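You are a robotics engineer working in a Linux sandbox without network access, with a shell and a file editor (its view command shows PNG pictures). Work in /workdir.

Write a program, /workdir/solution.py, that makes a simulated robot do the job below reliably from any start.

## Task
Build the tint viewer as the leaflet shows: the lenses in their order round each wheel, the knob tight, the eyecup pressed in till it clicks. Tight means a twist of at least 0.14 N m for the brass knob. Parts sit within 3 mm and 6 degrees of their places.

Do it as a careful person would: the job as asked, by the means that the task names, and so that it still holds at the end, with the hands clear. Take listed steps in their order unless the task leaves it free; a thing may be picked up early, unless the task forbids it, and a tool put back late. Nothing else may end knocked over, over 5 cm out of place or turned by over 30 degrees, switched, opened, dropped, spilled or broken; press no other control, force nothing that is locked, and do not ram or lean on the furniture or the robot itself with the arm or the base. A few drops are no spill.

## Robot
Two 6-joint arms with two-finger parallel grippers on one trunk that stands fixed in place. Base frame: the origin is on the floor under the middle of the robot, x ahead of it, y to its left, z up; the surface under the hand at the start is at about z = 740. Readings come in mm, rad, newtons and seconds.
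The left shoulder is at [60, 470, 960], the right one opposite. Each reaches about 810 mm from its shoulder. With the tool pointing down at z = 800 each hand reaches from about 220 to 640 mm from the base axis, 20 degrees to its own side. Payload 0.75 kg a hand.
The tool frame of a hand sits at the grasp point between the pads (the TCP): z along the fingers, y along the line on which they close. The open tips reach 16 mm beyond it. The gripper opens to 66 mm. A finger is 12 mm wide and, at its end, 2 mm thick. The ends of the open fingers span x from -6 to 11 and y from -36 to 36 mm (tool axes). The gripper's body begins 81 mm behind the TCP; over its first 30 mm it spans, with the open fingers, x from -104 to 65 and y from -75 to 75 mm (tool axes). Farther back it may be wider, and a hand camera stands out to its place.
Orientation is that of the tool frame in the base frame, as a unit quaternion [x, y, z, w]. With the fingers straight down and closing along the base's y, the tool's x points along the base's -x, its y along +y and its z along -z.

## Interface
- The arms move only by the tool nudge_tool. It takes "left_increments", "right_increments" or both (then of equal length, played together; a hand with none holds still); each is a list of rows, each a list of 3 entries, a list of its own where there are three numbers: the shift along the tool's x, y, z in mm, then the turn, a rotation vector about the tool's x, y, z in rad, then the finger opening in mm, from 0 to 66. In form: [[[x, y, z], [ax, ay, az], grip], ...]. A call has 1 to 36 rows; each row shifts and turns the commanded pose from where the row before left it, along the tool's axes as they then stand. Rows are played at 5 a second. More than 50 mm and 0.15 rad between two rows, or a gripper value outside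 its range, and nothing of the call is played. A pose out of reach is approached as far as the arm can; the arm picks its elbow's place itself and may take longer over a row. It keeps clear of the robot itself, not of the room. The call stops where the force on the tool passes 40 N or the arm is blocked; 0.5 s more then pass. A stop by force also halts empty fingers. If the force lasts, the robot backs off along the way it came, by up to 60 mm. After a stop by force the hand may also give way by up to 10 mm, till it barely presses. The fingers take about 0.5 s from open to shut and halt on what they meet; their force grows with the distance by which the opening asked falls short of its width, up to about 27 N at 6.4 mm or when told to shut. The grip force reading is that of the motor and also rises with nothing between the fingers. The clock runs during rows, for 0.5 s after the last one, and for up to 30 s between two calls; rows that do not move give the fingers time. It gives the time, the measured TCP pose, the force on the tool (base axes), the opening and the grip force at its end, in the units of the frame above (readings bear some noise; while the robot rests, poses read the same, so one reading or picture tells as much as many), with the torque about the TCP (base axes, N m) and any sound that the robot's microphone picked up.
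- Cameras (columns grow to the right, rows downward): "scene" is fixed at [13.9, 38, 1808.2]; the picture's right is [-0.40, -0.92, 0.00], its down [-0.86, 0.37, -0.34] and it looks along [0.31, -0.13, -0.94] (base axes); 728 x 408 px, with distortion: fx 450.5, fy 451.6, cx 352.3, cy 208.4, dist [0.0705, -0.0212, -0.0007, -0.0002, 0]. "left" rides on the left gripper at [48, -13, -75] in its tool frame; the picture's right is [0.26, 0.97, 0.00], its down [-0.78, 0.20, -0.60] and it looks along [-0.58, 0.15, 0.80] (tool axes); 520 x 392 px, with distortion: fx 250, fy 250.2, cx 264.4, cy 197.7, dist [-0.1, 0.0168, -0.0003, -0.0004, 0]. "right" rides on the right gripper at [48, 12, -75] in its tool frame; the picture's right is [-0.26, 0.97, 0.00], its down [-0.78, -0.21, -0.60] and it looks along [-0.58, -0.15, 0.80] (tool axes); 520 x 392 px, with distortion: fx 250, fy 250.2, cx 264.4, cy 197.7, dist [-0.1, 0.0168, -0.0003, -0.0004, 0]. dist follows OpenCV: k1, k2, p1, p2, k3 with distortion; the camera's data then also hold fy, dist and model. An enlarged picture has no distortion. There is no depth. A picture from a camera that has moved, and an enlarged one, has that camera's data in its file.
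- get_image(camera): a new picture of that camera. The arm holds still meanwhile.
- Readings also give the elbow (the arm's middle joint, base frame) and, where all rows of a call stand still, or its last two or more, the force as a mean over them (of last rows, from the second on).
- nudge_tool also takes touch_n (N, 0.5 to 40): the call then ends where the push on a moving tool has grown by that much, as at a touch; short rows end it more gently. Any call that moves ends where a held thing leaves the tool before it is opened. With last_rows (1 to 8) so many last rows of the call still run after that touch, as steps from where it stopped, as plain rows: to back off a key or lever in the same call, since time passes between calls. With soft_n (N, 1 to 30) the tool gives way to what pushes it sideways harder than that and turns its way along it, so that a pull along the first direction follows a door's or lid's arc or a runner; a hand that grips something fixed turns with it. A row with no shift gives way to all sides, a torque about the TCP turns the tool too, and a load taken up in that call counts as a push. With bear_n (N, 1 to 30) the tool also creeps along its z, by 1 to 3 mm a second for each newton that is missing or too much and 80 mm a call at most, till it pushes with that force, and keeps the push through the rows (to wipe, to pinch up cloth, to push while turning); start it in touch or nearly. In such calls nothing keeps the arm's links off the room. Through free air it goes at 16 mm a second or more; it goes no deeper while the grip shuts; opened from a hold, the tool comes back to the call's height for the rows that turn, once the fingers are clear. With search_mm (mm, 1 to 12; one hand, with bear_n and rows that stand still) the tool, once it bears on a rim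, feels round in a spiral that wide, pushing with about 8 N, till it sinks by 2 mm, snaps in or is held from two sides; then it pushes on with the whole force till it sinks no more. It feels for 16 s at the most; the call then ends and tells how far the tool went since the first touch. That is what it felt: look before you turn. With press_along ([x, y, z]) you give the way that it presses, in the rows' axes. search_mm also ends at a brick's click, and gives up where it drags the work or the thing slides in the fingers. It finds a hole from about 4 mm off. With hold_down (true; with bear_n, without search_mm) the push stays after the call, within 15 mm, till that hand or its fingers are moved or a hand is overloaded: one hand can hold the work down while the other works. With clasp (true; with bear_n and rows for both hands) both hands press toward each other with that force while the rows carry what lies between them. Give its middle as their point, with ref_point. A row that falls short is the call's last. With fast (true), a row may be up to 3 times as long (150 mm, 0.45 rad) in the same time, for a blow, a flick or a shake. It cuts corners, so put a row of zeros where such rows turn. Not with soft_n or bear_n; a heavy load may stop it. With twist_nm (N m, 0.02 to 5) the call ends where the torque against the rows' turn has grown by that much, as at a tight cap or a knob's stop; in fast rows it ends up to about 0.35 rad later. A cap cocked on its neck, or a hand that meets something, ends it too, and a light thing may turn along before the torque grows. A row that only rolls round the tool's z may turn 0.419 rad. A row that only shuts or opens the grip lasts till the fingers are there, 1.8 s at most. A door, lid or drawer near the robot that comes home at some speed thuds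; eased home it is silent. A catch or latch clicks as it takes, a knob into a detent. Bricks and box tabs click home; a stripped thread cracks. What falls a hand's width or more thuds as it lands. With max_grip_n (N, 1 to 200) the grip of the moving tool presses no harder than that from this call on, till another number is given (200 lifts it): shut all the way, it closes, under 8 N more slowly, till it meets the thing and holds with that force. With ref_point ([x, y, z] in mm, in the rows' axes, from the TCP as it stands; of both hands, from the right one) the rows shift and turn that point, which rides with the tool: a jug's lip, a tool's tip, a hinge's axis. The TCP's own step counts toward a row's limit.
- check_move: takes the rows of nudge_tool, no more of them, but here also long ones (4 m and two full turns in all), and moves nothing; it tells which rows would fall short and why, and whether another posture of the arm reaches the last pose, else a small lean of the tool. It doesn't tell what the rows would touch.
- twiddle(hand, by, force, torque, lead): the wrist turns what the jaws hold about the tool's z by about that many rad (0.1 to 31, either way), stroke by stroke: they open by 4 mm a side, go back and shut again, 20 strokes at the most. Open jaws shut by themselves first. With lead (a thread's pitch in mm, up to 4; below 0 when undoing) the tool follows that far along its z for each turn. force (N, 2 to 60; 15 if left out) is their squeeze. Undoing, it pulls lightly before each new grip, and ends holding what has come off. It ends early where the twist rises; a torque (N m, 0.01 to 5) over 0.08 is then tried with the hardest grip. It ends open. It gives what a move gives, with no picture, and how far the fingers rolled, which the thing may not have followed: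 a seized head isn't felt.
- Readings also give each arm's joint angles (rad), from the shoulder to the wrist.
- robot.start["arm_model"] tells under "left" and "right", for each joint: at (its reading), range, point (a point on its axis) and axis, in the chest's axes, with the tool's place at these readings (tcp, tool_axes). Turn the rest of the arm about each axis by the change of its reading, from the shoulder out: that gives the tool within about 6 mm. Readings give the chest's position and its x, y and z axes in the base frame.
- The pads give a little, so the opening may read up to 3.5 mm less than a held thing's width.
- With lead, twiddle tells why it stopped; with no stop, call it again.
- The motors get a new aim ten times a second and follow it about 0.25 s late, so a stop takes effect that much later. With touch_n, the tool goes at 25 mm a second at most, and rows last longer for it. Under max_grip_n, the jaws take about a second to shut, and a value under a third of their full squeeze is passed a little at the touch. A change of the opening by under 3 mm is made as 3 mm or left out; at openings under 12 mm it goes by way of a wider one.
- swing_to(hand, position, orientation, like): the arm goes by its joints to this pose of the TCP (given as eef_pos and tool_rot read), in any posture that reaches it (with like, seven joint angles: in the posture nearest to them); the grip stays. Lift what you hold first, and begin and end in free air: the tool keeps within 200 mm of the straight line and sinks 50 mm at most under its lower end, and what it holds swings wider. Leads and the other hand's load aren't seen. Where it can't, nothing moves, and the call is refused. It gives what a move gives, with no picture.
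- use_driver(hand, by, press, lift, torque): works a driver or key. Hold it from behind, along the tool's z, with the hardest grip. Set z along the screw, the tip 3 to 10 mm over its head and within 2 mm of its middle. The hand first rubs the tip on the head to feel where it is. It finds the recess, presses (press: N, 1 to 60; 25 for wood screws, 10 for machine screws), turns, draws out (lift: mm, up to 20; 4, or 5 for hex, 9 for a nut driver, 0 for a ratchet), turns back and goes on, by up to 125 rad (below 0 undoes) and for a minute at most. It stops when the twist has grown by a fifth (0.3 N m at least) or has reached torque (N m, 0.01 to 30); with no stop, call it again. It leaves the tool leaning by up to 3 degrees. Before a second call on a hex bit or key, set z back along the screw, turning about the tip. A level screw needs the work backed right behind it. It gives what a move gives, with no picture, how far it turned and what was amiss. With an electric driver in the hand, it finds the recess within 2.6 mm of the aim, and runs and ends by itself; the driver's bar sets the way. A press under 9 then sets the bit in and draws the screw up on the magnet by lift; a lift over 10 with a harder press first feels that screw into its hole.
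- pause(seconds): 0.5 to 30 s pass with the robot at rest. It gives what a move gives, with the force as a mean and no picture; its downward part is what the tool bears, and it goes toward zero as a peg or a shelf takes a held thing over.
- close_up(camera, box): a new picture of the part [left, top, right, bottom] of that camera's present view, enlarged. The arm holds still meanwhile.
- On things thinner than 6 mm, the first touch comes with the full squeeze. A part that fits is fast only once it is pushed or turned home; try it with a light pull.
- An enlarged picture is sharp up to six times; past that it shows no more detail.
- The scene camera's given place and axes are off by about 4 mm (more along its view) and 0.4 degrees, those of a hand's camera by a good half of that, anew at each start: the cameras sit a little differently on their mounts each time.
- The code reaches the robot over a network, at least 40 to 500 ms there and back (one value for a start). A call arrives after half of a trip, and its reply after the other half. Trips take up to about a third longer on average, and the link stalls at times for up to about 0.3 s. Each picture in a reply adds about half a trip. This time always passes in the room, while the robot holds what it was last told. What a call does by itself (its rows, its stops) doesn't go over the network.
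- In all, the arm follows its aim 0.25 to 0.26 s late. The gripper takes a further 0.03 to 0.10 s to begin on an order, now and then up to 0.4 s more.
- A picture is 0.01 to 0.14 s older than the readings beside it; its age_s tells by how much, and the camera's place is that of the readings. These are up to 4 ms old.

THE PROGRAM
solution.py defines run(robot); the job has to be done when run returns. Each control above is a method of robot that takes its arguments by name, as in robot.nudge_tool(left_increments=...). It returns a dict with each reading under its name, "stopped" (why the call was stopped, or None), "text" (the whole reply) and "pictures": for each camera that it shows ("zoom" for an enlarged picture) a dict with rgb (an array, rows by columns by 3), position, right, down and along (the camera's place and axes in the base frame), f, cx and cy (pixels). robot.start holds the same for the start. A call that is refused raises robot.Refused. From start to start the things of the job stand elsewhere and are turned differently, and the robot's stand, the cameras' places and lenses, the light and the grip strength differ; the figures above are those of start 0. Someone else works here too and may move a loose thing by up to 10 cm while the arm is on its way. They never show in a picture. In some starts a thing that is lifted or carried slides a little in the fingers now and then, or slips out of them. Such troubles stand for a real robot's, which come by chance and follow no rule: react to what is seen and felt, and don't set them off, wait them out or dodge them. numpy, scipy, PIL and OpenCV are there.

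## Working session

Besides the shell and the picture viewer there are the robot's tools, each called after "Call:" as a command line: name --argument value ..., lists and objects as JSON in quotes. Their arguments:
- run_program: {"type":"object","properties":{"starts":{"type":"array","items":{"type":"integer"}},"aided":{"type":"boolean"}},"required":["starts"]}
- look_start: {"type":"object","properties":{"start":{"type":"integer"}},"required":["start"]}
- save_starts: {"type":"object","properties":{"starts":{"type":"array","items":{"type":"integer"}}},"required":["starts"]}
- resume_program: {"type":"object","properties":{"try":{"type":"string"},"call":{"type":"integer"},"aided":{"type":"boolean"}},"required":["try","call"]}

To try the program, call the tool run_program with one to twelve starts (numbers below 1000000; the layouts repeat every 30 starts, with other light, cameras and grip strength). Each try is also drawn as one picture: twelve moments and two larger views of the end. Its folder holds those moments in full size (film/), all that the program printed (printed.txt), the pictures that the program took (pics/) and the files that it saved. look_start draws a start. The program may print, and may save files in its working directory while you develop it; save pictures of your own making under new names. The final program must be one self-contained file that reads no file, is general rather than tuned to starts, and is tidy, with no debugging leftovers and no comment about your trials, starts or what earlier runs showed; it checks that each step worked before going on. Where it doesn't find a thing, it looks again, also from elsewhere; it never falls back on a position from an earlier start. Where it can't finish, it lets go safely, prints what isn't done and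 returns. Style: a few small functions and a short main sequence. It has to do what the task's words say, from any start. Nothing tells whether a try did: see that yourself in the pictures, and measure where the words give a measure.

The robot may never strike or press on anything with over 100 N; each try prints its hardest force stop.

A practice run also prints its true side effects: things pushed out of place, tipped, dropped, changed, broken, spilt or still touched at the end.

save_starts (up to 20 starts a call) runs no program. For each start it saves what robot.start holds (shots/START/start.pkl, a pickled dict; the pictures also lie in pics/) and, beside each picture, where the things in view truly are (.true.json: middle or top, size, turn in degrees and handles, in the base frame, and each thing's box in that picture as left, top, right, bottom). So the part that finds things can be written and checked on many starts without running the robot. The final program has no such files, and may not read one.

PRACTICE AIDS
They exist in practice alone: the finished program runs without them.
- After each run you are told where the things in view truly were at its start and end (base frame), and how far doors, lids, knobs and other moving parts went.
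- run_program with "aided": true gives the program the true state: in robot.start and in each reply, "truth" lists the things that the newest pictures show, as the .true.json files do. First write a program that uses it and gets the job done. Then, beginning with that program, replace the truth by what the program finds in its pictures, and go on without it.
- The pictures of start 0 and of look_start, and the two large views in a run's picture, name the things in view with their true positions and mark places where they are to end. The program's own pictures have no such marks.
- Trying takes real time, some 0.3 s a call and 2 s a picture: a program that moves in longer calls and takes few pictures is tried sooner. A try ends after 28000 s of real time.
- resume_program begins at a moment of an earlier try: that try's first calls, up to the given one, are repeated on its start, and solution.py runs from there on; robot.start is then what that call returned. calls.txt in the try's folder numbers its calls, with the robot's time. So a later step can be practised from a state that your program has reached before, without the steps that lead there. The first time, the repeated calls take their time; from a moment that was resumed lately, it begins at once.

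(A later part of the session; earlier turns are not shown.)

```bash
cd /workdir && wc -l src/*.py dev/*.py && cat src/a_geo.py src/b_shapes.py
```

```text
    64 src/a_geo.py
   163 src/b_shapes.py
   154 src/c_view.py
   223 src/d_arm.py
   124 src/e_calib.py
   262 src/f_bench.py
   132 src/g_plan.py
   284 src/h_handle.py
   112 src/i_main.py
    45 dev/base.py
     6 dev/build.py
    54 dev/calib1.py
    41 dev/calib2.py
     5 dev/ed.py
     4 dev/embed.py
    24 dev/finger.py
    43 dev/finger2.py
   109 dev/hook.py
    31 dev/joint.py
    23 dev/kin.py
    15 dev/load.py
    77 dev/meas.py
     9 dev/plays.py
    16 dev/plot.py
    24 dev/rings.py
    16 dev/sheet.py
    30 dev/show.py
  2090 total
"""Builds the tint viewer with two soft arms, guided by the hand cameras. Lengths in mm, angles in rad."""
import functools
import itertools

import cv2
import numpy as np
from scipy.optimize import least_squares, linear_sum_assignment
from scipy.spatial import ConvexHull
from scipy.spatial.transform import Rotation

inv, norm = np.linalg.inv, np.linalg.norm


# ---------------------------------------------------------------- frames

def frame(shift=(0, 0, 0), turn=(0, 0, 0)):
    """A 4 x 4 pose from a shift and a rotation vector."""
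    T = np.eye(4)
    T[:3, :3] = cv2.Rodrigues(np.array(turn, float))[0]
    T[:3, 3] = shift
    return T


def upright(x, y, z, yaw=0.0):
    return frame((x, y, z), (0, 0, yaw))


def moved(T, points):
    return np.asarray(points, float) @ T[:3, :3].T + T[:3, 3]


def stepped(T, step):
    """T shifted, and turned about its own origin, by six numbers in the outer axes."""
    out = frame(T[:3, 3] + step[:3], step[3:])
    out[:3, :3] = out[:3, :3] @ T[:3, :3]
    return out


def difference(A, B):
    """The step that takes pose B to pose A."""
    turn = Rotation.from_matrix(A[..., :3, :3] @ B[..., :3, :3].swapaxes(-1, -2)).as_rotvec()
    return np.concatenate([A[..., :3, 3] - B[..., :3, 3], turn], -1)


def heading(T):
    return np.arctan2(T[1, 0], T[0, 0])


def tilt(T):
    return np.arccos(np.clip(T[2, 2], -1, 1))


def wrapped(angle, period=2 * np.pi):
    return (angle + period / 2) % period - period / 2


def spins(angles):
    """Rotation vectors about the upright."""
    return [(0, 0, angle) for angle in angles]


def polar(radius, angle):
    return np.array([radius * np.cos(angle), radius * np.sin(angle)])


# ---------------------------------------------------------------- shapes

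def arc(x, y, z, r, start=0.0, end=2 * np.pi):
    """Points and tangents along a level arc."""
    n = int(np.clip(r * 2.5, 20, 120) * (end - start) / (2 * np.pi)) + 1
    a = start + (np.arange(n) + 0.5) * (end - start) / n
    return np.c_[x + r * np.cos(a), y + r * np.sin(a), z + 0 * a, -np.sin(a), np.cos(a), 0 * a]


def line(a, b, spacing=4.0):
    a, b = np.array(a, float), np.array(b, float)
    n = max(3, int(norm(b - a) / spacing))
    share = (np.arange(n)[:, None] + 0.5) / n
    return np.c_[a + (b - a) * share, np.tile((b - a) / norm(b - a), (n, 1))]


def outline(x0, x1, half, z, corner=0.0):
    """The edges of a level rectangle with rounded corners, anticlockwise."""
    centres = [(x1 - corner, half - corner), (x0 + corner, half - corner),
               (x0 + corner, corner - half), (x1 - corner, corner - half)]
    parts = []
    for k, centre in enumerate(centres):
        out = polar(corner, k * np.pi / 2)
        parts.append(line((*(centres[k - 1] + out), z), (*(centre + out), z)))
        parts += [arc(*centre, z, corner, k * np.pi / 2, (k + 1) * np.pi / 2)] if corner else []
    return np.vstack(parts)


def hole(x, y, z, r):
    """Points and tangents along a level circle, clockwise."""
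    return arc(x, y, z, r) * (1, 1, 1, -1, -1, -1)


def placed(T, edges):
    return np.c_[moved(T, edges[:, :3]), edges[:, 3:] @ T[:3, :3].T]


ROUND = 24                             # a round part counts as looking the same so often in a full turn


class Shape:
    """A part as edges and upright drums (x, y, r, z0, z1, holes). Brows show only from behind, soles from below."""

    def __init__(self, edges, drums=(), brows=(), soles=(), width=0.0, hold=0.0, repeat=ROUND, face=(0, 0)):
        self.fixed, self.brows, self.soles = (np.vstack([np.zeros((0, 6)), *e]) for e in (edges, brows, soles))
        self.drums = drums
        self.width, self.hold = width, hold       # where it is gripped: how wide it is there, and how high that is
        self.repeat = repeat                      # how often it looks the same in a full turn
        self.face = arc(0, 0, *face)[:, :3]       # a ring (height, radius) on its top that shows its colour
        self.middle = np.array([0, 0, face[0] / 2])
        mantles = [arc(x, y, z, r)[::2] for x, y, r, z0, z1, _ in drums for z in np.linspace(z0, z1, 2 + int(z1 - z0) // 8)]
        self.skin = np.vstack([self.fixed, self.soles, *mantles])[:, :3]
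        self.radius = norm(self.skin[:, :2], axis=1).max()

    def yaws(self):
        """The turns about the upright, as rotation vectors, after which it looks different."""
        return spins(np.arange(0, 2 * np.pi / self.repeat, 0.15) if self.repeat < ROUND else [0])

    def tumbles(self):
        """The turns from upright, as rotation vectors, in which it may lie after a fall."""
        step, rings = (0.1, 4) if self.repeat < ROUND else (np.pi / 8, 9 if len(self.soles) else 5)
        return [(*polar(slant, side), 0) for slant in step * np.arange(rings)
                for side in np.arange(0, 2 * np.pi, step / (np.sin(slant) + 0.01))]

    def edges(self, eye):
        parts = [self.fixed, self.brows[np.cross(eye - self.brows[:, :3], self.brows[:, 3:])[:, 2] < 0]]
        parts += [self.soles] if eye[2] < 0 else []
        for x, y, r, z0, z1, _ in self.drums:
            away = eye[:2] - (x, y)
            if norm(away) > 1.3 * r and z1 - z0 > 6:
                for s in (-1, 1):
                    p = (x, y) + polar(r, np.arctan2(away[1], away[0]) + s * np.arccos(r / norm(away)))
                    parts.append(line((*p, z0 + 1), (*p, z1 - 1), 2.5))
        return np.vstack(parts)

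    def hides(self, points, eye, margin=-0.35):
        """Which of the points, in the part's frame, lie behind it as seen from the eye."""
        hidden = np.zeros(len(points), bool)
        ray = eye - points
        rise = np.where(abs(ray[:, 2]) < 1e-6, 1e-6, ray[:, 2])
        for x, y, r, z0, z1, holes in self.drums:
            span = np.sort([(z0 - margin - points[:, 2]) / rise, (z1 + margin - points[:, 2]) / rise], 0).clip(0, 1)
            a, b = (points[:, :2] + ray[:, :2] * s[:, None] for s in span)
            share = (((x, y) - a) * (b - a)).sum(1) / (((b - a) ** 2).sum(1) + 1e-9)
            hit = (span[1] > span[0]) & (norm(a + (b - a) * share.clip(0, 1)[:, None] - (x, y), axis=1) < r + margin)
            for hx, hy, hr in holes:
                hit &= np.maximum(norm(a - (hx, hy), axis=1), norm(b - (hx, hy), axis=1)) > hr - margin
            hidden |= hit
        return hidden


def joined(things):
    """One shape out of several upright (shape, pose) pairs."""
    drums = [(*moved(T, (x, y, 0))[:2], r, z0 + T[2, 3], z1 + T[2, 3],
              [(*moved(T, (hx, hy, 0))[:2], hr) for hx, hy, hr in holes])
             for shape, T in things for x, y, r, z0, z1, holes in shape.drums]
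    edges, brows = zip(*[(placed(T, shape.fixed), placed(T, shape.brows)) for shape, T in things])
    return Shape(edges, drums, brows, repeat=things[0][0].repeat)


SEATS = [polar(54, k * np.pi / 3) for k in range(6)]
POST = 97.0
TRAY = Shape([outline(-165, 165, 138, 12, 5), outline(-160, 160, 133, 12)])
BASE = Shape([outline(-75, 115, 75, 0), outline(36.5, 72.3, 17.8, 0), arc(0, 0, 0, 5), arc(POST, 0, 0, 8),
              arc(0, 0, 80, 3.1), arc(POST, 0, 60.3, 8), arc(POST, 0, 73, 3)],
             [(0, 0, 5, 0, 68, []), (0, 0, 3.7, 68, 80, []), (POST, 0, 8, 0, 60.4, []), (POST, 0, 4, 60.4, 73, [])],
             width=10, hold=12, repeat=1)
WHEEL = Shape([arc(0, 0, 0.4, 80)] + [arc(*c, 0.4, 17.3) for c in SEATS],
              [(0, 0, 80, 0, 5, [(*c, 17.2) for c in SEATS]), (0, 0, 15, 5, 18, [])],
              [arc(0, 0, 4.6, 80), arc(0, 0, 17.3, 14.8)] + [hole(*c, 4.3, 17.2) for c in SEATS],
              width=30, hold=8, repeat=6, face=(5, 28))
LENS = Shape([arc(0, 0, 13.5, 19.9), arc(0, 0, 14, 15.4), arc(0, 0, 12.1, 14.1), arc(0, 0, 5.9, 19.9)],
             [(0, 0, 20, 5.5, 14, [(0, 0, 15.3)]), (0, 0, 16.6, 0.8, 5.5, [])],
             soles=[arc(0, 0, 0, 16), arc(0, 0, 0, 14)], width=40, hold=7, face=(14, 17.6))
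SPACER = Shape([arc(0, 0, 7.75, 12.85), arc(0, 0, 7.05, 5.3), arc(0, 0, 0.3, 13)],
               [(0, 0, 13, 0, 8, [(0, 0, 6)])], width=26, hold=2, face=(8, 9.5))
KNOB = Shape([arc(0, 0, z, r) for z, r in ((18, 13.4), (16.5, 14.85), (6.1, 14.7), (0, 8.8))],
             [(0, 0, 15, 6, 16.6, []), (0, 0, 8.8, 0, 6, [])],
             soles=[arc(0, 0, 0, 4.4)], width=30, hold=5, face=(18, 9))
EYECUP = Shape([arc(0, 0, z, r) for z, r in ((27.6, 20.4), (28, 17.9), (24, 13.9), (6.4, 20.45), (3, 13.9))],
               [(0, 0, 20.45, 6.4, 24, [(0, 0, 13.9)]), (0, 0, 20.45, 24, 27.6, [(0, 0, 18)]),
                (0, 0, 17, 3, 6.4, [(0, 0, 13.9)])],
               soles=[arc(0, 0, 0, 16.5), arc(0, 0, 0, 13.9)], width=41, hold=10, face=(28, 19))
BRIDGE_HOLES = [(-54, 0, 5.45), (0, 0, 17.3), (POST - 54, 0, 4.55)]
BRIDGE = Shape([outline(-68.7, 56.7, 22.2, 0.15, 14), arc(0, 0, 0.6, 17.3)],
               [(x, y, 14, 0, 6, BRIDGE_HOLES) for x in np.linspace(-55.5, 42.7, 9) for y in (-8.8, 8.8)],
               [outline(-69.3, 56.85, 22.95, 5.5, 14)] + [hole(x, y, 5.9, r) for x, y, r in BRIDGE_HOLES],
               width=46, hold=0, repeat=1, face=(6, 20))

TIP = np.array([3.2, 0.0, 16.0])       # the middle of the fingers' ends in the tool frame


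def finger_edges(gap):
    ends = [((8.1, 0, 16), (-1.7, 0, 16)), ((-2.4, 0.2, 14), (-14.5, 3.46, -20)), ((8.5, 2.85, 14), (12.4, 11.04, -5))]
    return Shape([line(*((np.array(pair) + (0, gap / 2, 0)) * (1, s, 1)), 1.2) for pair in ends for s in (-1, 1)])


def finger_bodies(gap):
    """The corners of convex bodies that enclose the fingers."""
    blade = [(9, -0.7, 17), (-2.5, -0.7, 17), (9, 3, 17), (19, 24, -30), (19, 3, -30), (-30, 5, -55), (-30, 30, -55)]
    root = [(x, y, z) for x, z in ((14, -31), (24, -35), (30, -43), (31, -55), (-30, -55), (20, -64)) for y in (3, 60)]
    return [(np.array(body) + (0, gap / 2, 0)) * (1, s, 1) for body in (blade, root) for s in (-1, 1)]


def box(xs, ys, zs):
    return np.array(list(itertools.product(xs, ys, zs)), float)


def gripper_bodies(gap):
    return finger_bodies(gap) + [box((-104, 65), (-75, 75), (-81, -200)), box((34, 62), (-27, 27), (-66, -81))]


@functools.lru_cache
def gripper_faces(gap):
    return [ConvexHull(body).equations for body in gripper_bodies(gap)]


def clearance(tool, gap, points):
    """About how far the gripper stays from the nearest of the points."""
    local = moved(inv(tool), points)
    local = local[(local[:, 2] < 26) & (abs(local[:, 0]) < 115) & (abs(local[:, 1]) < 100)]
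    return min((local @ faces[:, :3].T + faces[:, 3]).max(1).min(initial=9) for faces in gripper_faces(gap))
```

```bash
cd /workdir && cat src/c_view.py src/d_arm.py
```

```text
# ---------------------------------------------------------------- pictures

FREE = np.array([30, 30, 30, 0.3, 0.3, 0.3])        # how far a fit may stray from its guess: shifts, then turns
LEVEL = np.array([30, 30, 1.5, 0.006, 0.006, 0.3])
UPRIGHT = np.array([30, 30, 5, 0.006, 0.006, 0.3])
STEADY = np.array([30, 30, 30, 1e-4, 1e-4, 0.3])
PINNED = np.array([0.5, 0.5, 3, 0.006, 0.006, 0.3])
UNTURNED, WAVERING = spins([0]), spins([-0.06, 0, 0.06])


def camera_pose(picture):
    T = frame(picture["position"])
    T[:3, :3] = Rotation.from_matrix(np.c_[picture["right"], picture["down"], picture["along"]]).as_matrix()
    return T


def sample(image, pixels):
    """The image at sub-pixel places; zero outside it."""
    flat = pixels.reshape(-1, 2).astype(np.float32)
    padded = np.vstack([flat, np.zeros((512 - len(flat) % 512, 2), np.float32)]).reshape(-1, 512, 2)
    values = cv2.remap(image, padded, None, cv2.INTER_LINEAR).reshape(len(padded) * 512, -1)
    return values[:len(flat)].reshape(*pixels.shape[:-1], values.shape[1])


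class View:
    """An undistorted picture, the true pose of its camera, and a mask of what the fingers leave clear."""

    def __init__(self, picture, pose, blockers=()):
        self.picture, self.rgb, self.pose, self.eye = picture, picture["rgb"], pose, pose[:3, 3]
        self.focus, self.centre = picture["f"], np.array([picture["cx"], picture["cy"]])
        self.image = cv2.GaussianBlur(16 * np.sqrt(self.rgb.astype(np.float32) + 4), (0, 0), 0.7)
        self.clear = np.pad(np.ones(np.subtract(self.rgb.shape[:2], 6), np.float32), 3)
        for corners in blockers:
            cv2.fillConvexPoly(self.clear, cv2.convexHull(self.pixels(corners).clip(-9999, 9999).astype(np.int32)), 0)

    def pixels(self, points):
        local = (points - self.eye) @ self.pose[:3, :3]
        return local[..., :2] / np.maximum(local[..., 2:], 1) * self.focus + self.centre

    def scale(self, point):
        """Pixels per mm at a point."""
        return self.focus / max((point - self.eye) @ self.pose[:3, 2], 50)

    def shows(self, points):
        return sample(self.clear, self.pixels(points))[..., 0] > 0.9

    def edges(self, shape, T, others=()):
        """Points and tangents of the edges that neither the part itself nor other (shape, pose) pairs hide."""
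        eye = moved(inv(T), self.eye)
        edges = shape.edges(eye)
        points, tangents = np.hsplit(placed(T, edges[~shape.hides(edges[:, :3], eye)]), 2)
        keep = np.ones(len(points), bool)
        for other, pose in others:
            keep &= ~other.hides(moved(inv(pose), points), moved(inv(pose), self.eye), 1.0)
        return points[keep], tangents[keep]

    def ignore(self, things):
        """Masks the edges of these (shape, pose) pairs, so that a search finds only new things."""
        for shape, T in things:
            for u, v in self.pixels(self.edges(shape, T)[0]).clip(-99, 9999).round().astype(int).tolist():
                cv2.circle(self.clear, (u, v), 3, 0, -1)

    def colour(self, shape, T):
        """The logarithm of the red, green and blue on a part's top."""
        points = moved(T, shape.face)
        shown = self.pixels(points[self.shows(points)])
        return np.log(np.median(sample(self.rgb, shown), 0) + 8.0) if len(shown) else np.zeros(3)

    def normals(self, points, tangents):
        pixels = self.pixels(points)
        along = self.pixels(points + 0.1 * tangents) - pixels
        return pixels, along[..., ::-1] * (-1, 1) / (norm(along, axis=-1, keepdims=True) + 1e-9)

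    def offsets(self, pixels, normals, reach):
        """How far along its normal each pixel is from a strong edge nearby, and whether there is one."""
        steps = np.arange(-reach - 1, reach + 1.01, 0.5)
        across = pixels[:, None] + normals[:, None] * steps[:, None]
        profile = sum(sample(self.image, across + s * normals[:, None, ::-1] * (-1, 1)) for s in (-1.5, 0, 1.5)) / 3
        slope = norm(profile[:, 2:] - profile[:, :-2], axis=2)
        before, here, after, steps = slope[:, :-2], slope[:, 1:-1], slope[:, 2:], steps[2:-2]
        merit = np.sqrt(here) * np.exp(-0.5 * (steps / reach) ** 2) * ((here >= before) & (here >= after))
        best = (np.arange(len(pixels)), merit.argmax(1))
        a, b, c = before[best], here[best], after[best]
        fine = np.clip(0.5 * (a - c) / np.minimum(a - 2 * b + c, -1e-6), -1, 1)
        return steps[best[1]] + 0.5 * fine, (merit[best] > 0) & (b > 2.0)

    def fit(self, shape, guess, slack=LEVEL, others=(), reach=(6, 4, 3, 2, 2)):
        """The pose that lays the part's edges on the picture's, and the share of its visible edges that agree."""
        T, agreed, enough = guess, 0.0, min(0.4 * len(self.edges(shape, guess)[0]), 120)
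        for r in reach:
            points, tangents = self.edges(shape, T, others)
            shown = self.shows(points)
            if shown.sum() < 20:
                return guess, 0.0
            points, tangents = points[shown], tangents[shown]
            pixels, normals = self.normals(points, tangents)
            offsets, found = self.offsets(pixels, normals, r)
            rates = np.array([((self.pixels(moved(stepped(T, 1e-4 * s) @ inv(T), points)) - pixels) * normals).sum(1)
                              for s in np.eye(6)]).T / 1e-4
            prior, step = np.diag(1.5 / slack ** 2), np.zeros(6)
            for k in range(6):
                weight = found / (1 + ((offsets - rates @ step) / max(0.4, r / (2 + k))) ** 2)
                step = np.linalg.solve(rates.T @ (rates * weight[:, None]) + prior,
                                       rates.T @ (weight * offsets) + prior @ difference(guess, T))
            T = stepped(T, step)
            close = abs(offsets - rates @ step) < max(0.5, 0.15 * self.scale(T[:3, 3]))
            agreed = (found & close).sum() / max(len(points), enough)
        return T, agreed

    def directions(self, blur):
        """Per pixel the doubled angle of the edge there, as a vector whose length saturates with contrast."""
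        smooth = cv2.GaussianBlur(self.image, (0, 0), 0.6 * blur)
        gx, gy = (cv2.Sobel(smooth, -1, *order) * blur / 8 for order in ((1, 0), (0, 1)))
        xx, yy, xy = ((a * b).sum(2) for a, b in ((gx, gx), (gy, gy), (gx, gy)))
        return np.dstack([xx - yy, 2 * xy]) * (self.clear / (xx + yy + 25))[..., None]

    def search(self, shape, guess, radius, turns=UNTURNED, others=(), spacing=None):
        """Likely (score, pose) pairs, best first, of a part that is turned from the guess and shifted level."""
        spacing = spacing or max(radius / 25, 1.5 / self.scale(guess[:3, 3]))
        field = self.directions(max(1.0, 0.7 * spacing * self.scale(guess[:3, 3])))
        steps = np.arange(-np.ceil(radius / spacing), np.ceil(radius / spacing) + 1) * spacing
        shifts, peaks = np.stack(np.meshgrid(steps, steps, 0.0), -1).reshape(len(steps), -1, 3), []
        for turn in turns:
            T = stepped(guess @ frame(shape.middle), np.r_[0, 0, 0, turn]) @ frame(-shape.middle)
            points, tangents = self.edges(shape, T, others)
            if len(points):
                every = slice(None, None, len(points) // 90 + 1)
                pixels, n = self.normals(points[every] + shifts[:, :, None], tangents[every])
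                seen = sample(field, pixels)
                score = (seen[..., 0] * (n[..., 0] ** 2 - n[..., 1] ** 2) + seen[..., 1] * 2 * n.prod(-1)).mean(-1)
                top = (score >= cv2.dilate(score, np.ones((5, 5)))) & (score > max(0.05, 0.4 * score.max()))
                peaks += [(s, frame(shift) @ T) for s, shift in zip(score[top], shifts[top])]
        return sorted(peaks, key=lambda peak: -peak[0])

    def locate(self, shape, guess, radius, turns=UNTURNED, slack=LEVEL, others=()):
        """The best fit among the likeliest poses, and its quality."""
        likeliest = self.search(shape, guess, radius, turns, others)[:3 + len(turns) // 6]
        return max((self.fit(shape, T, slack, others) for _, T in likeliest), key=lambda fit: fit[1], default=(guess, 0.0))

    def measure(self, shape, guess, radius, turns=UNTURNED, others=()):
        """Locates a part in all six ways, but keeps the guess's tilt unless the picture clearly shows another."""
        T, quality = self.locate(shape, guess, radius, turns, FREE, others)
        slant = np.cross(T[:3, 2], guess[:3, 2])
        if norm(T[:3, 2] - guess[:3, 2]) * shape.radius < 1:
            T, quality = self.fit(shape, stepped(T, np.r_[0, 0, 0, slant]), STEADY, others, reach=(3, 2, 2))
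        return T, quality

    def spot(self, shape, guess, radius, others=()):
        """Locates a big part that may lie far off, turned any way, in a picture whose camera is roughly known."""
        guesses = self.search(shape, guess, radius, shape.yaws(), others, spacing=5)[:5]
        fits = [self.fit(shape, T, FREE, others, reach=(10, 8, 6, 4, 3, 2, 2)) for _, T in guesses]
        return max(fits, key=lambda fit: fit[1], default=(guess, 0.0))


# ---------------------------------------------------------------- arms

JOINTS = [0, 1, 3, 4, 5, 6]            # the readings hold a seventh joint that never moves
DOWN = frame(turn=(0, np.pi, 0))
WRIST = np.array([0.0, 0.0, -200.0])   # in the tool frame
STRAIGHT = 606.0                       # from the shoulder to the wrist when the arm is stretched out
STIFFNESS = np.array([45, 250, 170, 10, 90, 6])        # of the joints, in N m per rad
# Expected size of an arm's errors: joint zeros, sag under weight, the shoulder's mount, the gripper's mount.
ERRORS = np.r_[0.03, 0.015, 0.02, 0.08, 0.03, 0.08, 1e-6, 0.01, 0.015, 0.05, 0.04, 1e-6,
               4, 4, 4, 0.007, 0.007, 0.007, 0.5, 0.5, 2, 0.004, 0.004, 0.004]


class Mishap(Exception):
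    """Something went wrong, and may be tried again."""


class Unfinished(Exception):
    """The job cannot go on."""


def hand_pose(tip, facing, lean=0.0):
    """The tool with its fingers' ends at a point, its camera looking along `facing`, leaning that way too."""
    return upright(*tip, facing) @ frame(turn=(0, -lean, 0)) @ DOWN @ frame(-TIP)


class Arm:
    """One arm: its calibrated kinematics, moves that make up for friction, its gripper and its camera."""

    def __init__(self, robot, side):
        self.robot, self.side = robot, side
        model = robot.start["arm_model"][side]
        chest = np.array(robot.start["chest position"])
        self.rest, self.limits = np.array(model["at"])[JOINTS], np.array(model["range"])[JOINTS]
        self.points, axes = np.array(model["point"])[JOINTS] + chest, np.array(model["axis"])[JOINTS]
        self.axes, self.shoulder = axes / norm(axes, axis=1, keepdims=True), self.points[1]
        self.twists = np.zeros((6, 4, 4))
        self.twists[:, :3, :3] = np.cross(np.eye(3), self.axes[:, None])
        self.twists[:, :3, 3] = np.cross(self.points, self.axes)
        self.home = frame(model["tcp"] + chest)
        self.home[:3, :3] = Rotation.from_matrix(np.transpose(model["tool_axes"])).as_matrix()
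        picture = robot.start["pictures"][side]
        self.optics = dict(picture, rgb=None, size=picture["rgb"].shape[1::-1])
        self.camera = self.given_camera = inv(self.home) @ camera_pose(picture)
        self.mirror = np.sign(self.axes[5] @ self.home[:3, 2])        # the two arms count their rolls opposite ways
        self.errors, self.opening, self.clicked = np.zeros(len(ERRORS)), 66.0, False
        self.read(robot.start)
        self.sync()

    def read(self, reply):
        self.q = np.array(reply[self.side + "_joint angles"])[JOINTS]
        self.gap, self.force = reply[self.side + "_finger_gap"], np.array(reply[self.side + "_ft_force"])
        self.twist = reply[self.side + "_torque"][2]
        self.clicked |= any(sound in str(reply.get("heard")) for sound in ("click", "snap"))
        tool = frame(reply[self.side + "_eef_pos"], Rotation.from_quat(reply[self.side + "_tool_rot"]).as_rotvec())
        self.refine(tool, 0.0008)
        if reply["stopped"]:
            self.aim, self.bias, self.synced = self.q.copy(), np.zeros(6), False

    def sync(self):
        """Rows are steps from a command that cannot be read; this sets it to a known one. Only in free air."""
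        self.bias, self.synced = np.zeros(6), True
        self.aim = self.q + self.lag(self.q, 0)
        T = self.nominal(self.aim)
        self.read(self.robot.swing_to(hand=self.side, position=T[:3, 3].tolist(), like=np.insert(self.aim, 2, 0).tolist(),
                                      orientation=Rotation.from_matrix(T[:3, :3]).as_quat().tolist()))

    def refine(self, tool, rough):
        """Sharpens the joint readings by the finer reading of the tool's pose, whose turn is good to `rough`."""
        weight = 1 / np.array([0.06, 0.06, 0.06, rough, rough, rough])
        rates = np.vstack([self.rates(self.nominal, self.q) * weight[:, None], np.eye(6) / 0.0007])
        self.q = self.q + np.linalg.lstsq(rates, np.r_[difference(tool, self.nominal(self.q)) * weight, np.zeros(6)], None)[0]

    @staticmethod
    def rates(pose_of, q):
        """How the tool shifts and turns with each joint."""
        poses = pose_of(q + 1e-5 * np.eye(7, 6, -1))
        return difference(poses[1:], poses[0]).T / 1e-5

    def links(self, q):
        angle = (q - self.rest)[..., None, None]
        turns = np.eye(4) + np.sin(angle) * self.twists + (1 - np.cos(angle)) * (self.twists @ self.twists)
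        return np.stack(list(itertools.accumulate(np.moveaxis(turns, -3, 0), np.matmul)), -3)

    def nominal(self, q):
        """The tool's pose as the robot reckons it."""
        return self.links(q)[..., 5, :, :] @ self.home

    def pose(self, q=None, errors=None):
        """The tool's true pose."""
        q, e = self.q if q is None else q, self.errors if errors is None else errors
        links = self.links(q)
        weight = (links[..., 5, :, :] @ self.home @ (0, 0, -130, 1))[..., None, :3]
        axes, points = ((links[..., :3, :3] @ v[..., None])[..., 0] for v in (self.axes, self.points))
        lever = np.cross(axes, weight - points - links[..., :3, 3])[..., 2] / 500
        mount = frame(self.shoulder + e[12:15], e[15:18]) @ frame(-self.shoulder)
        return mount @ self.nominal(q + e[:6] + e[6:12] * lever) @ frame(e[18:21], e[21:])

    def bearing(self, point):
        return np.arctan2(*(point[:2] - self.shoulder[:2])[::-1])

    def stretch(self, T):
        """How far the wrist is from the shoulder, for a pose or an array of poses."""
        return norm(T[..., :3, :3] @ WRIST + T[..., :3, 3] - self.shoulder, axis=-1)

    def posture(self, T):
        """Roughly the joint readings for a pose, or for an array of poses."""
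        x, y, z = np.moveaxis(T[..., :3, :3] @ WRIST + T[..., :3, 3] - self.shoulder, -1, 0)
        bend, q = np.arccos(np.minimum(self.stretch(T) / STRAIGHT, 1)), np.zeros((*x.shape, 6))
        q[..., 0] = np.sign(self.axes[0, 2]) * np.arctan2(y, x)
        q[..., 1], q[..., 2] = 1.39 - np.arctan2(z, np.hypot(x, y)) - bend, 0.195 + 2 * bend
        R = self.nominal(q)[..., :3, :3].swapaxes(-1, -2) @ T[..., :3, :3]
        q[..., 3] = self.mirror * np.arctan2(R[..., 1, 2], R[..., 0, 2])
        q[..., 4] = np.arccos(R[..., 2, 2].clip(-1, 1))
        q[..., 5] = self.mirror * np.arctan2(R[..., 2, 1], -R[..., 2, 0])
        return q - self.errors[:6]

    def joints(self, T):
        """The readings at which the tool truly has this pose; None if it is out of reach or the wrist would lock."""
        q = self.posture(T)
        for _ in range(25):
            q[2] = max(q[2], 0.25)
            step = np.linalg.solve(self.rates(self.pose, q), difference(T, self.pose(q)))
            q = q + step * min(1, 0.4 / (abs(step).max() + 1e-12))
            if abs(step).max() < 1e-5:
                return q if q[4] > 0.15 and np.all((q > self.limits[:, 0] + 0.04) & (q < self.limits[:, 1] - 0.04)) else None
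        return None

    def need(self, T):
        q = self.joints(T)
        if q is None:
            raise Mishap(f"the {self.side} arm cannot reach {T[:3, 3].round()}")
        return q

    def rows(self, aim, pace):
        """Rows that take the command to these joint angles, at about so many mm a row, and end gently."""
        path = self.nominal(np.linspace(self.aim, aim, 9))
        steps = difference(path[1:], path[:-1])
        n = max(2, int(np.ceil(8 * np.maximum(norm(steps[:, :3], axis=1), 300 * norm(steps[:, 3:], axis=1)).max() / pace)))
        path = self.nominal(self.aim + np.r_[np.arange(n), n - 0.3, n][:, None] / n * (aim - self.aim))
        self.aim = aim
        return [[s[:3].tolist(), s[3:].tolist(), self.opening] for s in difference(inv(path[:-1]) @ path[1:], np.eye(4))]

    def still(self, count=1):
        return [[[0, 0, 0], [0, 0, 0], self.opening]] * count

    def play(self, rows, **options):
        for k in range(0, len(rows), 36):
            reply = self.robot.nudge_tool(**{self.side + "_increments": rows[k:k + 36]}, **options)
            self.read(reply)
            if reply["stopped"] and not ("twist_nm" in options and "torque" in reply["stopped"]):
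                raise Mishap(f"the {self.side} arm stopped: {reply['stopped']}")
        return reply

    def lag(self, q, way):
        """How far the aim must lead each joint: its friction when it moves this way, and its sag."""
        out = norm(moved(self.nominal(q), WRIST)[:2] - self.shoulder[:2])
        friction, sag = np.array([[2, 2 + 0.026 * out, 5.5, 1.2, 1.8, 1.2], [0, 0.048 * out - 2.6, 8, 0, 1, 0]]) * 1e-3
        return friction * way - sag + self.bias

    def go(self, *poses, pace=40, learn=0.25):
        """One call through these poses. What the joints then lack goes into the next aims, by the share `learn`."""
        rows, q = [], self.q
        for goal in [self.need(T) for T in poses]:
            rows += self.rows(goal + self.lag(goal, np.clip((goal - q) / 0.003, -1, 1)), pace)
            q = goal
        self.play(rows)
        self.bias += learn * np.clip(q - self.q, -0.012, 0.012)

    def settle(self, T, tries=3):
        """Aims at a pose again until the fingers are close to it."""
        for _ in range(tries):
            if norm(difference(T, self.pose()) * (1, 1, 0.5, 20, 20, 20)) > 1.3:
                self.go(T, pace=10)

    def glide(self, T, stride=18.0):
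        """A straight move in short calls, each of which corrects the one before."""
        start = self.pose()
        way = difference(T, start)
        n = int(np.ceil(max(norm(way[:3]), 100 * norm(way[3:])) / stride))
        for k in range(1, n + 1):
            self.go(stepped(start, way * k / n), pace=10)

    def push(self, q, force):
        """Leans on what the fingers touch at these joint angles, straight down, with about so many N."""
        levers = self.rates(lambda q: self.pose(q) @ frame(TIP), q)[2] / 1000
        self.play(self.rows(q + self.lag(q, np.clip(-levers / 0.1, -1, 1)) - force * levers / STIFFNESS, 5))

    def rolled(self):
        """How far the hand is turned clockwise, as it sees it, on the last joint."""
        return self.aim[5] * self.mirror

    def roll(self, goal, step=0.4, **options):
        """Turns the last joint alone; tells whether the twist stopped it."""
        angle = goal - self.rolled()
        n = int(abs(angle) / step) + 1
        self.aim = self.aim + (0, 0, 0, 0, 0, angle * self.mirror)
        return self.play([[[0, 0, 0], [0, 0, angle / n], self.opening]] * n, **options)["stopped"]

    def grip(self, opening, force=200):
        self.opening = float(opening)
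        self.play(self.still(3), max_grip_n=force)

    def look(self, point=None, radius=None):
        """A picture of all that the hand camera sees, or of so many mm around a point."""
        tool, box = self.pose(), np.array([0, 0, *self.optics["size"]], float)
        if point is not None:
            local = moved(inv(tool @ self.camera), point)
            flat, f = local[:2] / local[2], self.optics["f"]
            middle = flat * f * (1 + self.optics["dist"][0] * min(flat @ flat, 1)) + (self.optics["cx"], self.optics["cy"])
            half = np.minimum(max(radius * f / local[2], 33) * np.array([4 / 3, 1]), box[2:] / 2)
            middle = middle.clip(half, box[2:] - half)
            box = np.r_[middle - half, middle + half]
        picture = self.robot.close_up(camera=self.side, box=box.round(1).tolist())["pictures"]["zoom"]
        self.refine(camera_pose(picture) @ inv(self.given_camera), 0.0001)
        tool = self.pose()
        return View(picture, tool @ self.camera, [moved(tool, body) for body in finger_bodies(self.gap)])

    def vantage(self, point, distance, facing, lean=0.0):
        """The tool's pose from which the point shows between the fingers' ends, so far from the camera."""
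        T, eye = hand_pose(point, facing, lean), self.camera[:3, 3]
        return T @ frame((eye - TIP) * (distance / norm(eye - TIP) - 1))
```

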